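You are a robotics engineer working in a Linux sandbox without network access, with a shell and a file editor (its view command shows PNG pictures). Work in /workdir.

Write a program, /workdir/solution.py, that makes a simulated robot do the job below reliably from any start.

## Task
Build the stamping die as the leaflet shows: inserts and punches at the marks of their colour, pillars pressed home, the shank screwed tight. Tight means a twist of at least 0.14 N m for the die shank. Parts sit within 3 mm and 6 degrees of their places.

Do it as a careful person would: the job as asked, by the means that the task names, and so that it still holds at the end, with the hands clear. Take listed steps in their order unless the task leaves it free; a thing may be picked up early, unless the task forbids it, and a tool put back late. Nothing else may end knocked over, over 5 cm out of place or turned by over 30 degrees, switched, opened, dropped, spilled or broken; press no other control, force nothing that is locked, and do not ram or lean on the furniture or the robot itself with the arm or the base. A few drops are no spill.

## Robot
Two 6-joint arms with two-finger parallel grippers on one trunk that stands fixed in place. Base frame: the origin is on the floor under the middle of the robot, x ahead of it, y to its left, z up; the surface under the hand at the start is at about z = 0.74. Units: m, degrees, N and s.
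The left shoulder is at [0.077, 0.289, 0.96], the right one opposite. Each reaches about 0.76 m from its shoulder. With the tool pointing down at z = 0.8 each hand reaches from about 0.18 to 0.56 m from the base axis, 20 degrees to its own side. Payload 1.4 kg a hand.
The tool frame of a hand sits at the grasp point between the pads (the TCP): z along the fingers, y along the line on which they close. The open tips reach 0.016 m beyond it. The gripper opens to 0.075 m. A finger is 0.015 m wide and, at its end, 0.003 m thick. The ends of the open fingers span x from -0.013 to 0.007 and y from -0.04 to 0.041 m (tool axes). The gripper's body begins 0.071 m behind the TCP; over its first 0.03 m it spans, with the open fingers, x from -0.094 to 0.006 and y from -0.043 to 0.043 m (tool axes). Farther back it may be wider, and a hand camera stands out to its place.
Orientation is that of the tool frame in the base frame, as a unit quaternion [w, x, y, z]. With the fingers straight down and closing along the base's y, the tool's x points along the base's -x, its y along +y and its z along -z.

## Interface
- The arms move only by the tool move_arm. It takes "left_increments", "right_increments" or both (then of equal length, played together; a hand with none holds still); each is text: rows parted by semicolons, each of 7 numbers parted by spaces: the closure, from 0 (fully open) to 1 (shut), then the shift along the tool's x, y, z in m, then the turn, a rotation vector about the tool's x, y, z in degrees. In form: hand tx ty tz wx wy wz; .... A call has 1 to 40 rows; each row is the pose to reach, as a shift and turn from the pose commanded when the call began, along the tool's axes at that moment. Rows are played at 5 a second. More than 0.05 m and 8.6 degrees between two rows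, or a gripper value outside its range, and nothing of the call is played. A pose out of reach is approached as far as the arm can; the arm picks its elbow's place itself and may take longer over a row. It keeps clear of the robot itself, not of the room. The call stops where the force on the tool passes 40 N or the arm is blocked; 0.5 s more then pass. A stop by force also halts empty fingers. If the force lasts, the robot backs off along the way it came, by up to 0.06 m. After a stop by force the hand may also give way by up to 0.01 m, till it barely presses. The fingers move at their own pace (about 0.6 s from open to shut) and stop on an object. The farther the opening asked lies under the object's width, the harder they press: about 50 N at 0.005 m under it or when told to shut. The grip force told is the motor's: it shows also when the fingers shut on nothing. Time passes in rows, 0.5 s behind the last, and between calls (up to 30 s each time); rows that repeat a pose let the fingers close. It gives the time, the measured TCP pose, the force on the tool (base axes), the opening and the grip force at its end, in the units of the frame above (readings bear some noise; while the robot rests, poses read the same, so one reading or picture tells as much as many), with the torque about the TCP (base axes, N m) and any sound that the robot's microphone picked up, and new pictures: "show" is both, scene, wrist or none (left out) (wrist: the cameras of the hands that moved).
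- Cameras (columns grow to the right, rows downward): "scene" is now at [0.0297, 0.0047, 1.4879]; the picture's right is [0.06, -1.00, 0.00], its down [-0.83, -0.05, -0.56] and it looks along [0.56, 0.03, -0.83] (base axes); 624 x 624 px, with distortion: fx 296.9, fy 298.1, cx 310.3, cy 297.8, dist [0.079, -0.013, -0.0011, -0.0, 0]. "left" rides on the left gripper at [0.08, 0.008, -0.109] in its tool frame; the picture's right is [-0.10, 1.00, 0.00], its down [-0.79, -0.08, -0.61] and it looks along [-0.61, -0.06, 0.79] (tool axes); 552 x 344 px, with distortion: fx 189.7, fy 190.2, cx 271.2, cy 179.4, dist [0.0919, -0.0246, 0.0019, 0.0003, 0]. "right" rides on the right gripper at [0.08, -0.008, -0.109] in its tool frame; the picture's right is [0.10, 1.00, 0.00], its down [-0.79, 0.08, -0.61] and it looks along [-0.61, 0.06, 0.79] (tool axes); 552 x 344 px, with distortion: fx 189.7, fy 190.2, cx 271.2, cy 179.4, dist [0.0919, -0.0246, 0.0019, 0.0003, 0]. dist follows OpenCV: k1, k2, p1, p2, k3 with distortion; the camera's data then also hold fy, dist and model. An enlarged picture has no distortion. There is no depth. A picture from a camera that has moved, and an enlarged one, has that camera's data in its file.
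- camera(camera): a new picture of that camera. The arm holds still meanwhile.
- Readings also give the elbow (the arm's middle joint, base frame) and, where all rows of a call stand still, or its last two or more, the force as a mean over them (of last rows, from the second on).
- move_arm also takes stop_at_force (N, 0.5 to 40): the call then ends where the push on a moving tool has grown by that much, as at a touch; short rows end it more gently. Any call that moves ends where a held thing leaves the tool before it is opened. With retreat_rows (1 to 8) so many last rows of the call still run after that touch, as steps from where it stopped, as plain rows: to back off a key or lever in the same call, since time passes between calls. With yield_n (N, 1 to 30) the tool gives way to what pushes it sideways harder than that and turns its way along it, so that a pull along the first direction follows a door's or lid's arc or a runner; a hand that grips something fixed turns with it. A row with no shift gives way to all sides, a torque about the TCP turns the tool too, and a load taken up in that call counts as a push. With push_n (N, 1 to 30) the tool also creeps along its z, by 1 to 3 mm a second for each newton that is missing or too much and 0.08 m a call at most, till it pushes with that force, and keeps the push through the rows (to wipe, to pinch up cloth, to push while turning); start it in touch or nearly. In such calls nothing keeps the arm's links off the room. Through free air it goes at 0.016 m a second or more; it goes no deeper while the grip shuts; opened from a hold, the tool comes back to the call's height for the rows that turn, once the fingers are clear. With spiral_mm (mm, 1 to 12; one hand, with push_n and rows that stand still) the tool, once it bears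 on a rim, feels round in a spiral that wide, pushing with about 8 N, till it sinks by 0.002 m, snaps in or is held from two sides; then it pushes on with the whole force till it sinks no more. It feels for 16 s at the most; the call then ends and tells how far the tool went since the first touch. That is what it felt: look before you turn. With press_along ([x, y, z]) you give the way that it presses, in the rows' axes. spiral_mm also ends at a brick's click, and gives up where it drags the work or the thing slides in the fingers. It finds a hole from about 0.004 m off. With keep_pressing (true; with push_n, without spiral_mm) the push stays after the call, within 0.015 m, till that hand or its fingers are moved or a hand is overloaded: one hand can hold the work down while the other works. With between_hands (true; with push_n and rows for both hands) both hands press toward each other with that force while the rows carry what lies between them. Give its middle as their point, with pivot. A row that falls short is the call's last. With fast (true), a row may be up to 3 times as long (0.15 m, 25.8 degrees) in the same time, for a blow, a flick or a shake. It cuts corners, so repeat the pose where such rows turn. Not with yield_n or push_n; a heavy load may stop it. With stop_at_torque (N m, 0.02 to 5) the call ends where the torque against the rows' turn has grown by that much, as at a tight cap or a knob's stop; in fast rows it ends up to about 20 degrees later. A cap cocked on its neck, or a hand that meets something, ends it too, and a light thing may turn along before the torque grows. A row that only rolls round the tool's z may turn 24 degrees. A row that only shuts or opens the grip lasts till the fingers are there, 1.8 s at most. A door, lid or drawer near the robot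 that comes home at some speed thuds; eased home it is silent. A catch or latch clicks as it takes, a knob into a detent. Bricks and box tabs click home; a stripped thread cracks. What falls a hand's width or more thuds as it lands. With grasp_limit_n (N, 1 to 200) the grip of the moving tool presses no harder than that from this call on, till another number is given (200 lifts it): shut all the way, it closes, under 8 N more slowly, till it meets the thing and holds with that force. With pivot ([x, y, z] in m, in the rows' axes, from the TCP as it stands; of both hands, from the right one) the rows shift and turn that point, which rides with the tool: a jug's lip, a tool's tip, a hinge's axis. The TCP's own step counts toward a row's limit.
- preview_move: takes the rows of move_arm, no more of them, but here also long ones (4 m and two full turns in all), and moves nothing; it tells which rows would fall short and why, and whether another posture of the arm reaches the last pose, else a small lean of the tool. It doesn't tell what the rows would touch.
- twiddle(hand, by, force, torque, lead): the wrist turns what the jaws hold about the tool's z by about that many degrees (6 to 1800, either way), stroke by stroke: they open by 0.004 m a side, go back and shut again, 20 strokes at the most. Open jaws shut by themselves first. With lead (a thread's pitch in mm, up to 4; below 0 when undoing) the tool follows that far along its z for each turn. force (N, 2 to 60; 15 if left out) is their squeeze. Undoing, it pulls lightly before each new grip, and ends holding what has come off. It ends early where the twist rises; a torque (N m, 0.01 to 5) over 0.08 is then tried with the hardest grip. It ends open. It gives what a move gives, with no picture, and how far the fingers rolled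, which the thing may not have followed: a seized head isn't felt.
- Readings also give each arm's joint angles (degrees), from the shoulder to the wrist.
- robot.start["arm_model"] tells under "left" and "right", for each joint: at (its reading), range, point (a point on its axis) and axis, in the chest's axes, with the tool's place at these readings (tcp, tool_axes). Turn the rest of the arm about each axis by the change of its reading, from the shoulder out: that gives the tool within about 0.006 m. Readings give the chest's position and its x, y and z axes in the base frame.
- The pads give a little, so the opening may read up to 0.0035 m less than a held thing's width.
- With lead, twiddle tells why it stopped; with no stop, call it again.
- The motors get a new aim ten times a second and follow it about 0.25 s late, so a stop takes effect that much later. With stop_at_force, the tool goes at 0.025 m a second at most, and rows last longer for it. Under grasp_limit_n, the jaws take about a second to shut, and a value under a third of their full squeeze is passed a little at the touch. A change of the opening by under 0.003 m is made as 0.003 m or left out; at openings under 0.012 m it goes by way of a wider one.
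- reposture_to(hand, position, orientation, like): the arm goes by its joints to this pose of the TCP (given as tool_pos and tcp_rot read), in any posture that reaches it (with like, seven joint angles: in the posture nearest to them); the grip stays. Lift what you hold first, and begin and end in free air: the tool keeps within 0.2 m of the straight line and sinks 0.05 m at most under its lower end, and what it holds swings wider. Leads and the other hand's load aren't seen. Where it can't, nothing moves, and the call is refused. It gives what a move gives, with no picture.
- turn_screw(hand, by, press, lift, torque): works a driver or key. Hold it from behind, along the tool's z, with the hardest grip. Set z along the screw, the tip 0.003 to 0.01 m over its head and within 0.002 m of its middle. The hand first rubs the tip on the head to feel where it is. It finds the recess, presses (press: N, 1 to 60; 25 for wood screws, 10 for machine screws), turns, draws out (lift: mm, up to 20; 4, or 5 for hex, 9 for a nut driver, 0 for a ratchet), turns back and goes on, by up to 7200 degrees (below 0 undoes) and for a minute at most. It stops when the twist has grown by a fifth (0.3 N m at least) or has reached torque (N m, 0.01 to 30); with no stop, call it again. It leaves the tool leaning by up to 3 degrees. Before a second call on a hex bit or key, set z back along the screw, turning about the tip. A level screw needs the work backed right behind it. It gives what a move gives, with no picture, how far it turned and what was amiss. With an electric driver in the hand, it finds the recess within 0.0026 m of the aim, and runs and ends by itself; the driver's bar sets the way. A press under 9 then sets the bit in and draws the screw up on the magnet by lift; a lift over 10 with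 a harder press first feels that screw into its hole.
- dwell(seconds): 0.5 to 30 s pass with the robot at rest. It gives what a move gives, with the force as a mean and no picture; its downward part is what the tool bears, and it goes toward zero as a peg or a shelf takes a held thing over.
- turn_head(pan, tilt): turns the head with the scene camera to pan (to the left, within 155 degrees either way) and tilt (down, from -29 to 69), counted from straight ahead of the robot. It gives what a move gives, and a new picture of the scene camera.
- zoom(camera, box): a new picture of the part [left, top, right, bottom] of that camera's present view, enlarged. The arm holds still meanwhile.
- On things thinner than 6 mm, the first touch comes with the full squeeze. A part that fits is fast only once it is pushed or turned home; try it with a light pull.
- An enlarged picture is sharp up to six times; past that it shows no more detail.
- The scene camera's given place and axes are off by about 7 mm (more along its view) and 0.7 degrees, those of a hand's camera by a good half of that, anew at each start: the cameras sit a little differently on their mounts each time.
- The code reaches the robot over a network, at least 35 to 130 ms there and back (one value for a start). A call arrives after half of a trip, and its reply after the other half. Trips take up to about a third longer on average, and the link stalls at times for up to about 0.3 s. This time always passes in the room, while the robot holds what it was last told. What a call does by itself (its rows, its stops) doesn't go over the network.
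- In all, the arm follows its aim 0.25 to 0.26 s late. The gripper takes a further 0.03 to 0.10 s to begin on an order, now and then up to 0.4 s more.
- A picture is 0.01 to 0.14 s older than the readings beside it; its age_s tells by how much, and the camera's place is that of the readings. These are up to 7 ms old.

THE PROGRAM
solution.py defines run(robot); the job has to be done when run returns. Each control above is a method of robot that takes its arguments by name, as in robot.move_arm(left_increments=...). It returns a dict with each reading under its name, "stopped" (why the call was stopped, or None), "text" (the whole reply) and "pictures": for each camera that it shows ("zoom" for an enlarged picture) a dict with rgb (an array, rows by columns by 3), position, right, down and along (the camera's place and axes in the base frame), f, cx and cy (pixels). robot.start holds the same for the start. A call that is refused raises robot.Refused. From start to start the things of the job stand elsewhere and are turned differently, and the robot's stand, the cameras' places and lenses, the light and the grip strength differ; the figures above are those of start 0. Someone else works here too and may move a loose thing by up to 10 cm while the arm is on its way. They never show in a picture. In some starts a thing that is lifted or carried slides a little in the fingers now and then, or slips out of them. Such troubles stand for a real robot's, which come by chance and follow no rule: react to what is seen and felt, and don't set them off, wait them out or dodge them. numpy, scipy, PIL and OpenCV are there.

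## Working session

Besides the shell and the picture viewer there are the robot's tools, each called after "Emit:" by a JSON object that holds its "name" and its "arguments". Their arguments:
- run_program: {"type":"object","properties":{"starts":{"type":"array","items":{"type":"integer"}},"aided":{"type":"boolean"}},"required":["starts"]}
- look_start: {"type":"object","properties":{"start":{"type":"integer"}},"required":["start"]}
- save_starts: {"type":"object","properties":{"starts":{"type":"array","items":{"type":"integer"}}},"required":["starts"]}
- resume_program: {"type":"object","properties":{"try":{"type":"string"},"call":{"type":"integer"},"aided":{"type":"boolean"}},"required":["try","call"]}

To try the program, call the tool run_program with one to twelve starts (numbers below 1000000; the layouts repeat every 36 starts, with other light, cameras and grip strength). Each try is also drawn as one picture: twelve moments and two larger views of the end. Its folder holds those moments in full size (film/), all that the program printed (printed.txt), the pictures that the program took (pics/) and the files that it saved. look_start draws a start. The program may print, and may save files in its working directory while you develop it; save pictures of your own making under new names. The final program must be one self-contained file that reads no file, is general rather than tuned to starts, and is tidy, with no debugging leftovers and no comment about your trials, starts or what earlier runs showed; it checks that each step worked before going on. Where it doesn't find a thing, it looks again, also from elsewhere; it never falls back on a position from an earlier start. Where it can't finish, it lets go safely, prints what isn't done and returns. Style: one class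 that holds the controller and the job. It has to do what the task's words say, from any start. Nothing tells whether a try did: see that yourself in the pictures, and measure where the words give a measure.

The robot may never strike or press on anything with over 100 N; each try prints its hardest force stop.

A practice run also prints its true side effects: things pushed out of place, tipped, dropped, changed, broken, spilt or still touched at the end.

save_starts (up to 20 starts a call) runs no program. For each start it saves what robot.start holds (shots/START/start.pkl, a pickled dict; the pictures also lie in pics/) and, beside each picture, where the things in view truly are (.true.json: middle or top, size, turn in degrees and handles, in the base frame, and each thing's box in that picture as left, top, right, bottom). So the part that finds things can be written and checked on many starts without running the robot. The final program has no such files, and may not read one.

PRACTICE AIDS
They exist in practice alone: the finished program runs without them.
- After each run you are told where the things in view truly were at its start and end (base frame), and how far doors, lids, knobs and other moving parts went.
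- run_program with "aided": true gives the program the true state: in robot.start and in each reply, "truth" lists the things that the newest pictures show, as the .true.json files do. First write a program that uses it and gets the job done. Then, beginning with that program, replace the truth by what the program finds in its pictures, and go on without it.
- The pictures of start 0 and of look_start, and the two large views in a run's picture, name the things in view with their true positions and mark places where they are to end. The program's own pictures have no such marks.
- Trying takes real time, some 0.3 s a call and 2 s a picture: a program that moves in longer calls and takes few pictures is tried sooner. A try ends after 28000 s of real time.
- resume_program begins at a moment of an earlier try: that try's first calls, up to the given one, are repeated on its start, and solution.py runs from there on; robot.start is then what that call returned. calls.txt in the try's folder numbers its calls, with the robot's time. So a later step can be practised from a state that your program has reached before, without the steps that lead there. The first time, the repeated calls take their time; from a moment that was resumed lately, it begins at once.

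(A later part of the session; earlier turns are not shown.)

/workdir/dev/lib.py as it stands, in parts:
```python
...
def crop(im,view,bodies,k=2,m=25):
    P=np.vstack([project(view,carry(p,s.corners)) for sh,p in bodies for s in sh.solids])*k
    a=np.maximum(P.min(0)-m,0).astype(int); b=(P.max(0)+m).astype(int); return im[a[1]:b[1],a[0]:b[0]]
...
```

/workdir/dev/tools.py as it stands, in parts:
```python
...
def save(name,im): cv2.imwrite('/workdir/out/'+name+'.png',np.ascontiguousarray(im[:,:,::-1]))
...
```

Emit:
{"name": "run_program", "arguments": {"starts": [26,27,28,29,30,31,32,33]}}

```text
start 26: the program ran to its end; ended at 1335 s after 765 calls; force stops 0; side effects: none; picture: runs/065_start26/film.png
truly, at the start (base frame, m): die shoe middle [0.51, 0.071, 0.752], turned -164.0 degrees; strip guide middle [0.479, 0.519, 0.754], turned 144.0 degrees; die spring middle [0.468, -0.124, 0.756], turned -7.0 degrees; bronze bush middle [0.401, -0.322, 0.751], turned -161.0 degrees; strip guide middle [0.668, 0.405, 0.754], turned -75.0 degrees; die spring middle [0.423, -0.441, 0.756], turned -24.0 degrees; bronze bush middle [0.604, -0.056, 0.751], turned 28.0 degrees; pilot insert middle [0.408, -0.19, 0.752], turned 156.0 degrees; pilot punch middle [0.54, -0.282, 0.778], turned -90.0 degrees; slot insert middle [0.345, -0.1, 0.752], turned -89.0 degrees; slot punch middle [0.54, -0.199, 0.779], turned -90.0 degrees; form insert middle [0.307, -0.253, 0.752], turned 42.0 degrees; form punch middle [0.54, -0.324, 0.778], turned -90.0 degrees; parting insert middle [0.376, -0.251, 0.752], turned 22.0 degrees; parting punch middle [0.54, -0.24, 0.778], turned -90.0 degrees; stripper plate middle [0.337, 0.128, 0.745], turned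 86.0 degrees
truly, at the end (base frame, m): die shoe middle [0.371, -0.008, 0.752], turned -164.0 degrees; strip guide middle [0.376, -0.029, 0.762], turned -164.0 degrees; die spring middle [0.434, 0.011, 0.802], turned 1.0 degrees; bronze bush middle [0.307, -0.027, 0.829], turned -116.0 degrees; strip guide middle [0.364, 0.013, 0.762], turned 16.0 degrees; die spring middle [0.307, -0.026, 0.802], turned 42.0 degrees; pilot insert middle [0.408, 0.003, 0.76], turned -164.0 degrees; pilot punch middle [0.407, 0.003, 0.81], turned -164.0 degrees; slot insert middle [0.383, -0.004, 0.76], turned -163.0 degrees; slot punch middle [0.382, -0.005, 0.81], turned -164.0 degrees; form insert middle [0.358, -0.012, 0.76], turned 17.0 degrees; form punch middle [0.357, -0.012, 0.81], turned 17.0 degrees; parting insert middle [0.333, -0.019, 0.76], turned 16.0 degrees; parting punch middle [0.332, -0.02, 0.81], turned 17.0 degrees; stripper plate middle [0.37, -0.008, 0.781], turned -163.0 degrees; punch plate middle [0.37, -0.008, 0.827], turned -164.0 degrees
Trouble: stopped in row 10 (right hand): the held thing left the tool; the commanded pose is now the measured one.
Trouble: the yellow insert is not where it was.
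The die is built.

start 27: the program ran to its end; ended at 1365 s after 759 calls; force stops 0; side effects: none; picture: runs/065_start27/film.png
truly, at the start (base frame, m): die shoe middle [0.268, 0.197, 0.752], turned -84.0 degrees; strip guide middle [0.521, 0.372, 0.754], turned -161.0 degrees; die spring middle [0.554, 0.054, 0.756], turned -170.0 degrees; bronze bush middle [0.62, -0.127, 0.751], turned 124.0 degrees; strip guide middle [0.572, 0.246, 0.754], turned -86.0 degrees; die spring middle [0.334, -0.022, 0.756], turned -44.0 degrees; bronze bush middle [0.403, 0.003, 0.751], turned 110.0 degrees; pilot insert middle [0.252, -0.151, 0.752], turned -98.0 degrees; pilot punch middle [0.49, -0.232, 0.778], turned -90.0 degrees; slot insert middle [0.389, 0.054, 0.752], turned -48.0 degrees; slot punch middle [0.49, -0.149, 0.779], turned -90.0 degrees; form insert middle [0.371, -0.192, 0.752], turned 88.0 degrees; form punch middle [0.49, -0.274, 0.778], turned -90.0 degrees; parting insert middle [0.268, -0.068, 0.752], turned -34.0 degrees; parting punch middle [0.49, -0.19, 0.778], turned -90.0 degrees; stripper plate middle [0.427, 0.191, 0.745], turned 128.0 degrees
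truly, at the end (base frame, m): die shoe middle [0.3, 0.05, 0.752], turned -84.0 degrees; strip guide middle [0.322, 0.053, 0.762], turned 96.0 degrees; die spring middle [0.307, -0.016, 0.802], turned 165.0 degrees; strip guide middle [0.278, 0.047, 0.762], turned 96.0 degrees; die spring middle [0.293, 0.115, 0.802], turned -23.0 degrees; bronze bush middle [0.293, 0.115, 0.829], turned 109.0 degrees; pilot insert middle [0.296, 0.089, 0.76], turned -84.0 degrees; pilot punch middle [0.296, 0.088, 0.81], turned -84.0 degrees; slot insert middle [0.298, 0.062, 0.76], turned -84.0 degrees; slot punch middle [0.299, 0.062, 0.81], turned -84.0 degrees; form insert middle [0.301, 0.037, 0.76], turned 97.0 degrees; form punch middle [0.302, 0.037, 0.81], turned -83.0 degrees; parting insert middle [0.305, 0.011, 0.76], turned -84.0 degrees; parting punch middle [0.305, 0.01, 0.81], turned -84.0 degrees; stripper plate middle [0.3, 0.049, 0.781], turned 96.0 degrees; punch plate middle [0.3, 0.05, 0.827], turned -84.0 degrees
Trouble: stopped in row 1 (left hand): the held thing left the tool; the commanded pose is now the measured one.
Trouble: the blue insert is not where it was.
The die is built.

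start 28: the program ran to its end; ended at 1344 s after 763 calls; force stops 0; side effects: none; picture: runs/065_start28/film.png
truly, at the start (base frame, m): die shoe middle [0.481, 0.0, 0.752], turned -20.0 degrees; strip guide middle [0.508, 0.494, 0.754], turned 15.0 degrees; die spring middle [0.391, 0.188, 0.756], turned 156.0 degrees; bronze bush middle [0.327, -0.223, 0.751], turned -35.0 degrees; strip guide middle [0.519, 0.194, 0.754], turned -167.0 degrees; die spring middle [0.227, 0.041, 0.756], turned 151.0 degrees; bronze bush middle [0.641, -0.196, 0.751], turned 50.0 degrees; pilot insert middle [0.302, -0.284, 0.752], turned -64.0 degrees; pilot punch middle [0.49, -0.282, 0.778], turned -90.0 degrees; slot insert middle [0.315, -0.041, 0.752], turned -33.0 degrees; slot punch middle [0.49, -0.199, 0.779], turned -90.0 degrees; form insert middle [0.367, -0.322, 0.752], turned 117.0 degrees; form punch middle [0.49, -0.324, 0.778], turned -90.0 degrees; parting insert middle [0.235, -0.116, 0.752], turned 142.0 degrees; parting punch middle [0.49, -0.24, 0.778], turned -90.0 degrees; stripper plate middle [0.242, 0.274, 0.745], turned 86.0 degrees
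truly, at the end (base frame, m): die shoe middle [0.349, -0.003, 0.752], turned -19.0 degrees; strip guide middle [0.356, 0.018, 0.762], turned -19.0 degrees; die spring middle [0.411, -0.024, 0.802], turned 126.0 degrees; bronze bush middle [0.287, 0.019, 0.829], turned -7.0 degrees; strip guide middle [0.342, -0.024, 0.762], turned 161.0 degrees; die spring middle [0.287, 0.02, 0.802], turned 175.0 degrees; pilot insert middle [0.312, 0.01, 0.76], turned -19.0 degrees; pilot punch middle [0.312, 0.01, 0.81], turned 161.0 degrees; slot insert middle [0.337, 0.001, 0.76], turned 160.0 degrees; slot punch middle [0.337, 0.002, 0.81], turned 161.0 degrees; form insert middle [0.362, -0.007, 0.76], turned 161.0 degrees; form punch middle [0.361, -0.008, 0.81], turned -19.0 degrees; parting insert middle [0.386, -0.015, 0.76], turned 161.0 degrees; parting punch middle [0.386, -0.015, 0.81], turned 161.0 degrees; stripper plate middle [0.35, -0.003, 0.781], turned -19.0 degrees; punch plate middle [0.349, -0.003, 0.827], turned 161.0 degrees
Trouble: the yellow insert is not where it was.
The die is built.

start 29: the program ran to its end; ended at 1307 s after 730 calls; force stops 0; side effects: none; picture: runs/065_start29/film.png
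truly, at the start (base frame, m): die shoe middle [0.36, 0.101, 0.752], turned 9.0 degrees; strip guide middle [0.587, 0.517, 0.754], turned -98.0 degrees; die spring middle [0.24, 0.251, 0.756], turned 82.0 degrees; bronze bush middle [0.3, -0.117, 0.751], turned 104.0 degrees; strip guide middle [0.558, 0.391, 0.754], turned 116.0 degrees; die spring middle [0.319, -0.417, 0.756], turned -139.0 degrees; bronze bush middle [0.414, -0.275, 0.751], turned 10.0 degrees; pilot insert middle [0.421, -0.196, 0.752], turned -15.0 degrees; pilot punch middle [0.49, -0.232, 0.778], turned -90.0 degrees; slot insert middle [0.264, -0.035, 0.752], turned 128.0 degrees; slot punch middle [0.49, -0.149, 0.779], turned -90.0 degrees; form insert middle [0.33, -0.287, 0.752], turned 85.0 degrees; form punch middle [0.49, -0.274, 0.778], turned -90.0 degrees; parting insert middle [0.426, -0.028, 0.752], turned -61.0 degrees; parting punch middle [0.49, -0.19, 0.778], turned -90.0 degrees; stripper plate middle [0.232, 0.37, 0.745], turned -107.0 degrees
truly, at the end (base frame, m): die shoe middle [0.304, 0.04, 0.752], turned 9.0 degrees; strip guide middle [0.301, 0.062, 0.762], turned -172.0 degrees; die spring middle [0.239, 0.03, 0.802], turned 49.0 degrees; bronze bush middle [0.238, 0.03, 0.829], turned 120.0 degrees; strip guide middle [0.308, 0.018, 0.762], turned 9.0 degrees; die spring middle [0.369, 0.05, 0.802], turned -54.0 degrees; bronze bush middle [0.369, 0.049, 0.829], turned 61.0 degrees; pilot insert middle [0.265, 0.034, 0.76], turned 9.0 degrees; pilot punch middle [0.265, 0.034, 0.81], turned -172.0 degrees; slot insert middle [0.291, 0.038, 0.76], turned -172.0 degrees; slot punch middle [0.291, 0.037, 0.81], turned -172.0 degrees; form insert middle [0.317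, 0.041, 0.76], turned 9.0 degrees; form punch middle [0.317, 0.041, 0.81], turned -172.0 degrees; parting insert middle [0.342, 0.046, 0.76], turned -171.0 degrees; parting punch middle [0.343, 0.045, 0.81], turned -172.0 degrees; stripper plate middle [0.304, 0.04, 0.781], turned -172.0 degrees
The die is built.

start 30: the program ran to its end; ended at 1266 s after 742 calls; force stops 0; side effects: none; picture: runs/065_start30/film.png
truly, at the start (base frame, m): die shoe middle [0.485, 0.078, 0.752], turned -20.0 degrees; die spring middle [0.61, -0.102, 0.756], turned -11.0 degrees; bronze bush middle [0.323, -0.203, 0.751], turned 58.0 degrees; strip guide middle [0.298, 0.133, 0.754], turned 163.0 degrees; die spring middle [0.42, -0.462, 0.756], turned 2.0 degrees; bronze bush middle [0.293, -0.017, 0.751], turned 20.0 degrees; pilot insert middle [0.349, -0.307, 0.752], turned 73.0 degrees; pilot punch middle [0.54, -0.332, 0.778], turned -90.0 degrees; slot insert middle [0.501, -0.051, 0.752], turned -113.0 degrees; slot punch middle [0.54, -0.249, 0.779], turned -90.0 degrees; form insert middle [0.41, -0.32, 0.752], turned -118.0 degrees; form punch middle [0.54, -0.374, 0.778], turned -90.0 degrees; parting insert middle [0.459, -0.252, 0.752], turned -135.0 degrees; parting punch middle [0.54, -0.29, 0.778], turned -90.0 degrees; stripper plate middle [0.299, 0.33, 0.745], turned -108.0 degrees; punch plate middle [0.414, 0.306, 0.745], turned -96.0 degrees
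truly, at the end (base frame, m): die shoe middle [0.376, -0.035, 0.752], turned -21.0 degrees; die spring middle [0.313, -0.012, 0.802], turned -13.0 degrees; bronze bush middle [0.438, -0.059, 0.829], turned 65.0 degrees; strip guide middle [0.368, -0.056, 0.762], turned 159.0 degrees; die spring middle [0.437, -0.058, 0.802], turned 40.0 degrees; bronze bush middle [0.314, -0.012, 0.829], turned 14.0 degrees; pilot insert middle [0.34, -0.021, 0.76], turned -21.0 degrees; pilot punch middle [0.339, -0.022, 0.81], turned -21.0 degrees; slot punch middle [0.364, -0.031, 0.81], turned -20.0 degrees; form insert middle [0.388, -0.04, 0.76], turned 160.0 degrees; form punch middle [0.388, -0.04, 0.81], turned -21.0 degrees; parting insert middle [0.412, -0.048, 0.76], turned 159.0 degrees; parting punch middle [0.412, -0.049, 0.81], turned -21.0 degrees; stripper plate middle [0.376, -0.035, 0.781], turned 159.0 degrees; punch plate middle [0.376, -0.036, 0.827], turned 159.0 degrees; top plate middle [0.375, -0.035, 0.851], turned -21.0 degrees
Trouble: the fingers do not get down to the top plate.
The die is built.

start 31: the program ran to its end; ended at 1385 s after 738 calls; force stops 0; side effects: none; picture: runs/065_start31/film.png
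truly, at the start (base frame, m): die shoe middle [0.33, 0.123, 0.752], turned 96.0 degrees; strip guide middle [0.462, 0.171, 0.754], turned 124.0 degrees; die spring middle [0.238, 0.074, 0.756], turned 120.0 degrees; bronze bush middle [0.45, -0.428, 0.751], turned -116.0 degrees; strip guide middle [0.633, 0.384, 0.754], turned -118.0 degrees; die spring middle [0.51, 0.049, 0.756], turned -30.0 degrees; bronze bush middle [0.289, -0.27, 0.751], turned -156.0 degrees; pilot insert middle [0.378, -0.14, 0.752], turned 152.0 degrees; pilot punch middle [0.49, -0.282, 0.778], turned -90.0 degrees; slot insert middle [0.363, -0.045, 0.752], turned 159.0 degrees; slot punch middle [0.49, -0.199, 0.779], turned -90.0 degrees; form insert middle [0.264, -0.174, 0.752], turned -31.0 degrees; form punch middle [0.49, -0.324, 0.778], turned -90.0 degrees; parting insert middle [0.341, -0.189, 0.752], turned 47.0 degrees; parting punch middle [0.49, -0.24, 0.778], turned -90.0 degrees; stripper plate middle [0.263, 0.355, 0.745], turned 88.0 degrees
truly, at the end (base frame, m): die shoe middle [0.332, 0.022, 0.752], turned 96.0 degrees; strip guide middle [0.354, 0.025, 0.762], turned 96.0 degrees; die spring middle [0.338, -0.043, 0.802], turned 89.0 degrees; bronze bush middle [0.326, 0.087, 0.829], turned -37.0 degrees; strip guide middle [0.31, 0.02, 0.762], turned 96.0 degrees; die spring middle [0.326, 0.087, 0.802], turned -137.0 degrees; bronze bush middle [0.338, -0.044, 0.829], turned -121.0 degrees; pilot insert middle [0.336, -0.017, 0.76], turned -84.0 degrees; pilot punch middle [0.336, -0.017, 0.81], turned -84.0 degrees; slot insert middle [0.334, 0.009, 0.76], turned 95.0 degrees; slot punch middle [0.334, 0.008, 0.81], turned -84.0 degrees; form insert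 middle [0.331, 0.035, 0.76], turned 96.0 degrees; form punch middle [0.331, 0.034, 0.81], turned 96.0 degrees; parting insert middle [0.328, 0.061, 0.76], turned 96.0 degrees; parting punch middle [0.329, 0.06, 0.81], turned -85.0 degrees; stripper plate middle [0.332, 0.022, 0.781], turned -84.0 degrees
Trouble: the red insert is not where it was.
Trouble: stopped in row 4 (left hand): the held thing left the tool; the commanded pose is now the measured one.
The die is built.

start 32: the program ran to its end; ended at 1465 s after 819 calls; force stops 0; side effects: none; picture: runs/065_start32/film.png
truly, at the start (base frame, m): die shoe middle [0.329, 0.092, 0.752], turned 33.0 degrees; strip guide middle [0.526, 0.55, 0.754], turned -54.0 degrees; die spring middle [0.328, 0.252, 0.756], turned 123.0 degrees; bronze bush middle [0.595, -0.236, 0.751], turned 48.0 degrees; strip guide middle [0.48, 0.186, 0.754], turned -90.0 degrees; die spring middle [0.291, -0.394, 0.756], turned 131.0 degrees; bronze bush middle [0.656, -0.152, 0.751], turned -159.0 degrees; pilot insert middle [0.224, -0.114, 0.752], turned -143.0 degrees; pilot punch middle [0.49, -0.232, 0.778], turned -90.0 degrees; slot insert middle [0.349, -0.107, 0.752], turned 136.0 degrees; slot punch middle [0.49, -0.149, 0.779], turned -90.0 degrees; form insert middle [0.386, -0.239, 0.752], turned 4.0 degrees; form punch middle [0.49, -0.274, 0.778], turned -90.0 degrees; parting insert middle [0.278, -0.064, 0.752], turned 62.0 degrees; parting punch middle [0.49, -0.19, 0.778], turned -90.0 degrees; stripper plate middle [0.243, 0.407, 0.745], turned 114.0 degrees
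truly, at the end (base frame, m): die shoe middle [0.304, 0.048, 0.752], turned 33.0 degrees; strip guide middle [0.292, 0.066, 0.762], turned 33.0 degrees; die spring middle [0.249, 0.012, 0.802], turned 82.0 degrees; bronze bush middle [0.359, 0.084, 0.829], turned 92.0 degrees; strip guide middle [0.316, 0.029, 0.762], turned 33.0 degrees; bronze bush middle [0.249, 0.012, 0.829], turned 152.0 degrees; pilot insert middle [0.271, 0.027, 0.76], turned 33.0 degrees; pilot punch middle [0.271, 0.026, 0.81], turned -147.0 degrees; slot insert middle [0.293, 0.04, 0.76], turned -147.0 degrees; slot punch middle [0.293, 0.04, 0.81], turned -147.0 degrees; form insert middle [0.316, 0.055, 0.76], turned 34.0 degrees; form punch middle [0.315, 0.055, 0.81], turned -147.0 degrees; parting insert middle [0.337, 0.07, 0.76], turned -147.0 degrees; parting punch middle [0.337, 0.069, 0.81], turned -147.0 degrees; stripper plate middle [0.305, 0.048, 0.781], turned -147.0 degrees; punch plate middle [0.304, 0.048, 0.827], turned -147.0 degrees
Trouble: stopped in row 7 (right hand): the held thing left the tool; the commanded pose is now the measured one.
Trouble: stopped in row 5 (right hand): the held thing left the tool; the commanded pose is now the measured one.
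Trouble: stopped in row 8 (left hand): the held thing left the tool; the commanded pose is now the measured one.
The die is built.

start 33: the program ran to its end; ended at 1185 s after 690 calls; force stops 0; side effects: none; picture: runs/065_start33/film.png
truly, at the start (base frame, m): die shoe middle [0.323, 0.047, 0.752], turned 87.0 degrees; strip guide middle [0.618, 0.319, 0.754], turned -120.0 degrees; die spring middle [0.269, -0.272, 0.756], turned -70.0 degrees; bronze bush middle [0.249, -0.404, 0.751], turned 63.0 degrees; strip guide middle [0.484, 0.427, 0.754], turned -160.0 degrees; die spring middle [0.497, -0.5, 0.756], turned 6.0 degrees; bronze bush middle [0.35, -0.437, 0.751], turned 6.0 degrees; pilot insert middle [0.398, -0.332, 0.752], turned 77.0 degrees; pilot punch middle [0.49, -0.332, 0.778], turned -90.0 degrees; slot insert middle [0.337, -0.182, 0.752], turned -116.0 degrees; slot punch middle [0.49, -0.249, 0.779], turned -90.0 degrees; form insert middle [0.327, -0.266, 0.752], turned -124.0 degrees; form punch middle [0.49, -0.374, 0.778], turned -90.0 degrees; parting insert middle [0.408, -0.157, 0.752], turned 142.0 degrees; parting punch middle [0.49, -0.29, 0.778], turned -90.0 degrees; stripper plate middle [0.255, 0.334, 0.745], turned -110.0 degrees
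truly, at the end (base frame, m): die shoe middle [0.312, 0.032, 0.752], turned 87.0 degrees; die spring middle [0.308, -0.033, 0.802], turned -41.0 degrees; strip guide middle [0.29, 0.033, 0.762], turned 87.0 degrees; die spring middle [0.314, 0.098, 0.802], turned 87.0 degrees; pilot insert middle [0.31, -0.006, 0.76], turned 87.0 degrees; pilot punch middle [0.309, -0.007, 0.81], turned 87.0 degrees; slot insert middle [0.311, 0.019, 0.76], turned -93.0 degrees; slot punch middle [0.311, 0.018, 0.81], turned -93.0 degrees; form insert middle [0.313, 0.045, 0.76], turned -93.0 degrees; form punch middle [0.312, 0.045, 0.81], turned 87.0 degrees; parting insert middle [0.313, 0.072, 0.76], turned -93.0 degrees; parting punch middle [0.313, 0.071, 0.81], turned -93.0 degrees; stripper plate middle [0.312, 0.032, 0.781], turned 87.0 degrees; punch plate middle [0.312, 0.032, 0.827], turned 87.0 degrees; top plate middle [0.312, 0.032, 0.851], turned 87.0 degrees; guide pillar middle [0.309, -0.034, 0.806], turned -93.0 degrees
The die is built.
```

```bash
cd /workdir; cp solution.py out/final_065.py; ls runs/065_start26 runs/065_start26/film; ls runs/065_start26/pics | tail -5; tail -12 runs/065_start26/calls.txt | cut -c1-250; python3 -c "
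from PIL import Image; print(Image.open('runs/065_start26/film.png').size)"
```

```text
runs/065_start26:
calls.txt
film
film.png
pics
printed.txt
solution.py

runs/065_start26/film:
00_0s.png
01_46s.png
02_94s.png
03_138s.png
04_204s.png
05_320s.png
06_445s.png
07_617s.png
08_849s.png
09_993s.png
10_1159s.png
11_1335s.png
699_zoom.png
702_zoom.json
702_zoom.png
816_zoom.json
816_zoom.png
754 1316.1 s move_arm
755 1316.9 s move_arm
756 1317.6 s move_arm
757 1318.4 s move_arm
758 1319.1 s move_arm
759 1320.2 s move_arm
760 1321.1 s move_arm
761 1323.3 s move_arm
762 1324.2 s move_arm
763 1324.3 s zoom
764 1330.1 s move_arm
765 1335.4 s move_arm
(1280, 1000)
```

View /workdir/runs/065_start26/film.png

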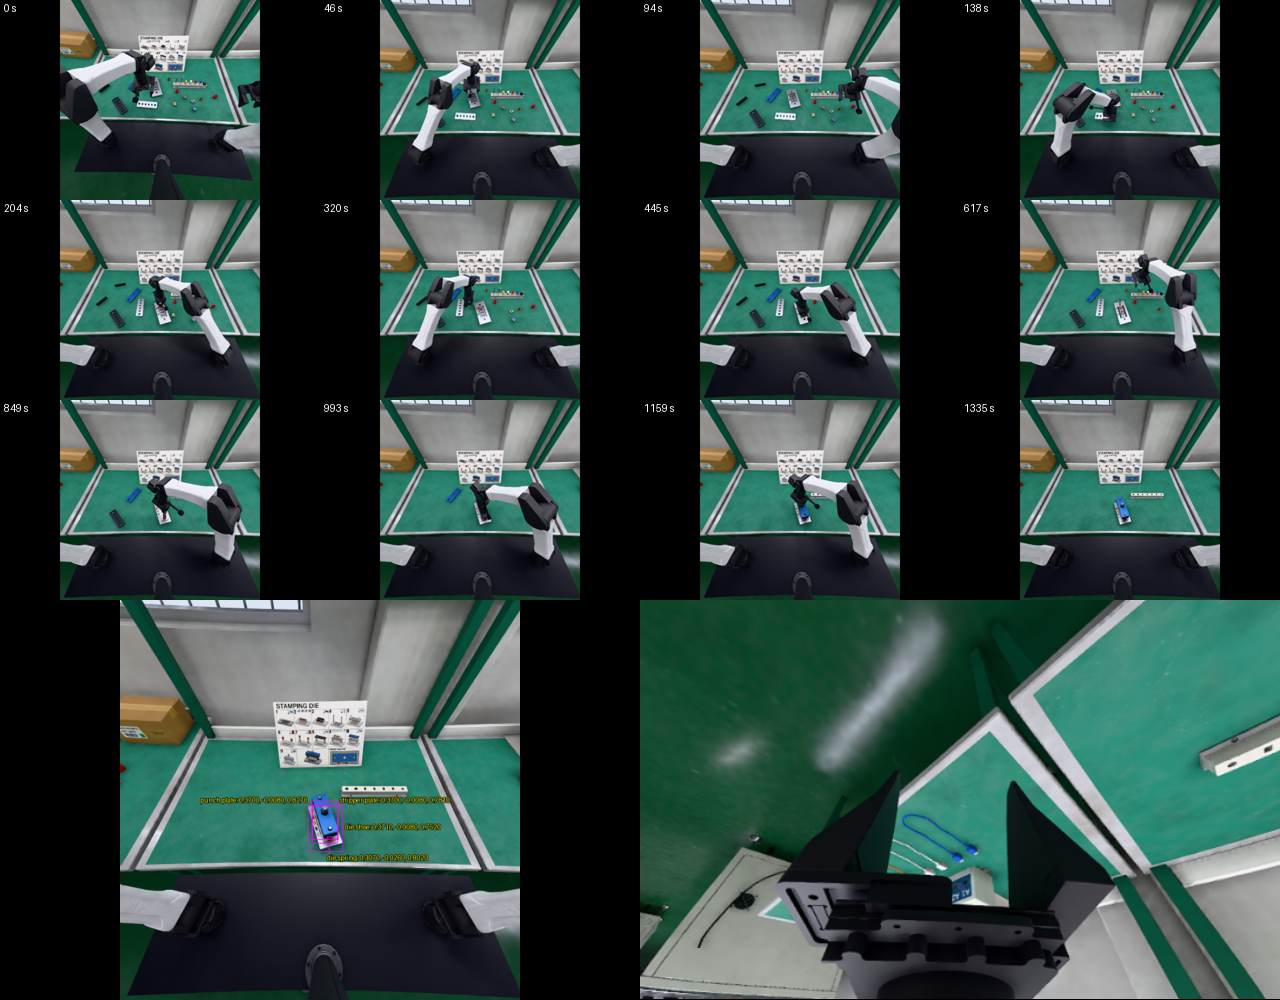

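```bash
cd /workdir && cat > dev/lastpics.py <<'EOF'
import sys,glob
from PIL import Image,ImageDraw
ds=sorted(d for r in sys.argv[1:] for d in glob.glob(f'/workdir/runs/{r}_start*'))
W,H=400,250; n=3
M=Image.new('RGB',(W*n,H*((len(ds)+n-1)//n)))
for i,d in enumerate(ds):
    f=sorted(glob.glob(d+'/pics/*_zoom.png'),key=lambda s:int(s.split('/')[-1].split('_')[0]))[-1]
    im=Image.open(f).convert('RGB').resize((W,H)); ImageDraw.Draw(im).text((3,3),d.split('/')[-1],fill=(255,255,0)); M.paste(im,(W*(i%n),H*(i//n)))
M.save('/workdir/out/m.png')
EOF
python3 dev/lastpics.py 065
```

```text
(no output)
```

View /workdir/out/m.png

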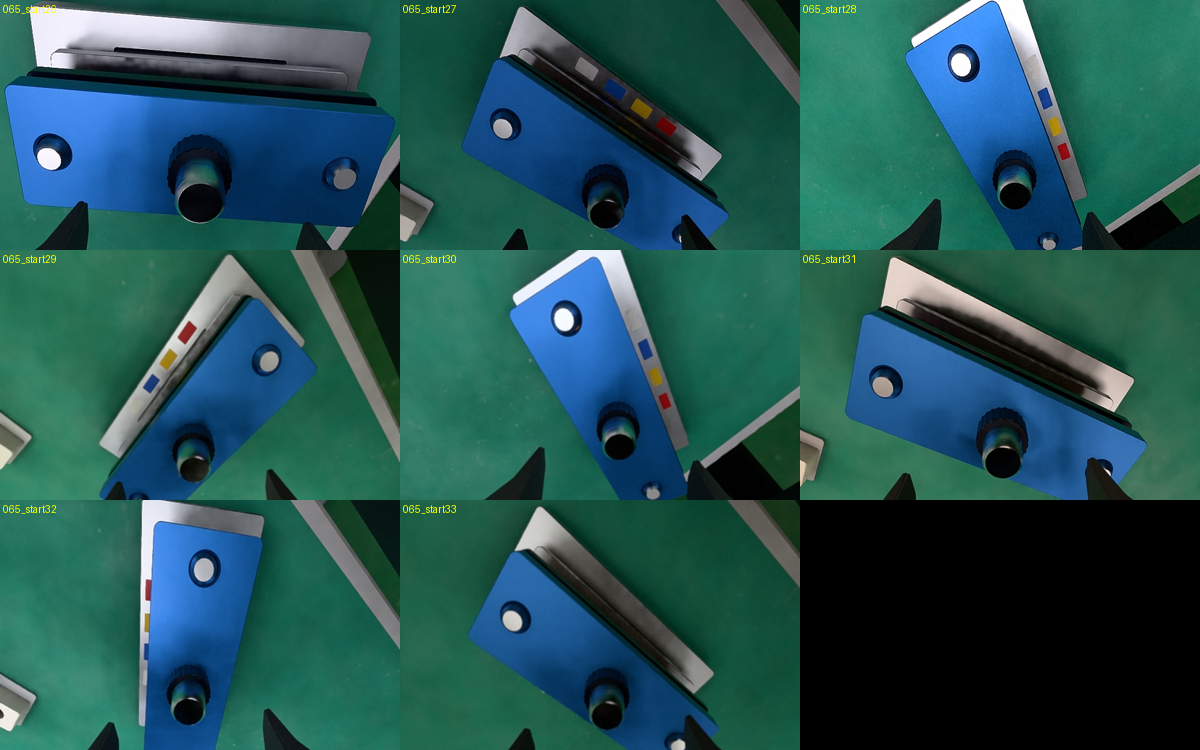

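Emit:
{"name": "run_program", "arguments": {"starts": [34,35]}}

```text
start 34: the program ran to its end; ended at 1441 s after 790 calls; force stops 0; side effects: none; picture: runs/066_start34/film.png
truly, at the start (base frame, m): die shoe middle [0.466, 0.216, 0.752], turned 2.0 degrees; strip guide middle [0.466, 0.331, 0.754], turned -170.0 degrees; die spring middle [0.212, 0.064, 0.756], turned -7.0 degrees; bronze bush middle [0.58, 0.022, 0.751], turned -83.0 degrees; strip guide middle [0.269, 0.189, 0.754], turned -66.0 degrees; die spring middle [0.405, -0.024, 0.756], turned 162.0 degrees; bronze bush middle [0.223, 0.015, 0.751], turned 170.0 degrees; pilot insert middle [0.438, -0.085, 0.752], turned 39.0 degrees; pilot punch middle [0.49, -0.132, 0.778], turned -90.0 degrees; slot insert middle [0.341, 0.045, 0.752], turned 66.0 degrees; slot punch middle [0.49, -0.049, 0.779], turned -90.0 degrees; form insert middle [0.257, -0.101, 0.752], turned -147.0 degrees; form punch middle [0.49, -0.174, 0.778], turned -90.0 degrees; parting insert middle [0.313, -0.045, 0.752], turned 23.0 degrees; parting punch middle [0.49, -0.09, 0.778], turned -90.0 degrees; stripper plate middle [0.315, 0.404, 0.745], turned -88.0 degrees
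truly, at the end (base frame, m): die shoe middle [0.299, 0.04, 0.752], turned 1.0 degrees; strip guide middle [0.299, 0.018, 0.762], turned -179.0 degrees; die spring middle [0.233, 0.039, 0.802], turned 16.0 degrees; strip guide middle [0.298, 0.062, 0.762], turned 1.0 degrees; die spring middle [0.365, 0.041, 0.802], turned 98.0 degrees; bronze bush middle [0.233, 0.038, 0.829], turned 133.0 degrees; pilot insert middle [0.26, 0.039, 0.76], turned 1.0 degrees; pilot punch middle [0.26, 0.038, 0.81], turned -179.0 degrees; slot insert middle [0.286, 0.039, 0.76], turned 1.0 degrees; slot punch middle [0.286, 0.039, 0.81], turned -179.0 degrees; form insert middle [0.312, 0.04, 0.76], turned -178.0 degrees; form punch middle [0.312, 0.04, 0.81], turned -179.0 degrees; parting insert middle [0.338, 0.041, 0.76], turned -179.0 degrees; parting punch middle [0.338, 0.04, 0.81], turned -179.0 degrees; stripper plate middle [0.3, 0.04, 0.781], turned -179.0 degrees; punch plate middle [0.299, 0.039, 0.827], turned -179.0 degrees
Trouble: the bush is not where it was.
The die is built.

start 35: the program ran to its end; ended at 1210 s after 700 calls; force stops 0; side effects: none; picture: runs/066_start35/film.png
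truly, at the start (base frame, m): die shoe middle [0.341, 0.114, 0.752], turned -167.0 degrees; die spring middle [0.481, 0.03, 0.756], turned 155.0 degrees; bronze bush middle [0.339, -0.097, 0.751], turned -23.0 degrees; strip guide middle [0.474, 0.242, 0.754], turned -124.0 degrees; die spring middle [0.203, -0.364, 0.756], turned -50.0 degrees; bronze bush middle [0.316, -0.283, 0.751], turned -31.0 degrees; pilot insert middle [0.351, -0.155, 0.752], turned 160.0 degrees; pilot punch middle [0.49, -0.232, 0.778], turned -90.0 degrees; slot insert middle [0.37, -0.005, 0.752], turned -75.0 degrees; slot punch middle [0.49, -0.149, 0.779], turned -90.0 degrees; form insert middle [0.431, -0.198, 0.752], turned 125.0 degrees; form punch middle [0.49, -0.274, 0.778], turned -90.0 degrees; parting insert middle [0.252, -0.1, 0.752], turned 73.0 degrees; parting punch middle [0.49, -0.19, 0.778], turned -90.0 degrees; stripper plate middle [0.252, 0.357, 0.745], turned -59.0 degrees; punch plate middle [0.376, 0.287, 0.745], turned -80.0 degrees
truly, at the end (base frame, m): die shoe middle [0.306, 0.046, 0.752], turned -166.0 degrees; die spring middle [0.37, 0.062, 0.802], turned 171.0 degrees; bronze bush middle [0.37, 0.061, 0.829], turned -11.0 degrees; strip guide middle [0.3, 0.067, 0.762], turned -167.0 degrees; bronze bush middle [0.241, 0.03, 0.829], turned 16.0 degrees; pilot insert middle [0.343, 0.055, 0.76], turned -167.0 degrees; pilot punch middle [0.344, 0.055, 0.81], turned -166.0 degrees; slot insert middle [0.318, 0.049, 0.76], turned -166.0 degrees; slot punch middle [0.318, 0.049, 0.81], turned -167.0 degrees; form insert middle [0.293, 0.043, 0.76], turned 14.0 degrees; form punch middle [0.293, 0.042, 0.81], turned -167.0 degrees; parting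 insert middle [0.267, 0.037, 0.76], turned 14.0 degrees; parting punch middle [0.268, 0.037, 0.81], turned -166.0 degrees; stripper plate middle [0.306, 0.046, 0.781], turned 14.0 degrees; punch plate middle [0.305, 0.045, 0.827], turned 14.0 degrees; top plate middle [0.305, 0.046, 0.851], turned -167.0 degrees
The die is built.
```

```bash
cd /workdir && cat > dev/ends.py <<'EOF'
import sys,glob
from PIL import Image,ImageDraw
ds=sorted(d for r in sys.argv[1:] for d in glob.glob(f'/workdir/runs/{r}_start*'))
W,H=440,190; n=3
M=Image.new('RGB',(W*n,H*((len(ds)+2+n-1)//n)))
for i,d in enumerate(ds):
    im=Image.open(sorted(glob.glob(d+'/film/11_*'))[0]).convert('RGB'); w,h=im.size
    im=im.crop((0,int(h*.30),w,int(h*.73))).resize((W,H),Image.LANCZOS); ImageDraw.Draw(im).text((3,3),d.split('/')[-1],fill=(255,255,0)); M.paste(im,(W*(i%n),H*(i//n)))
for j,d in enumerate(ds[-2:]):
    i=len(ds)+j
    f=sorted(glob.glob(d+'/pics/*_zoom.png'),key=lambda s:int(s.split('/')[-1].split('_')[0]))[-1]
    im=Image.open(f).convert('RGB').resize((int(H*1.6),H)); ImageDraw.Draw(im).text((3,3),d.split('/')[-1],fill=(255,255,0)); M.paste(im,(W*(i%n),H*(i//n)))
M.save('/workdir/out/m.png')
EOF
python3 dev/ends.py 065 066
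```

```text
(no output)
```

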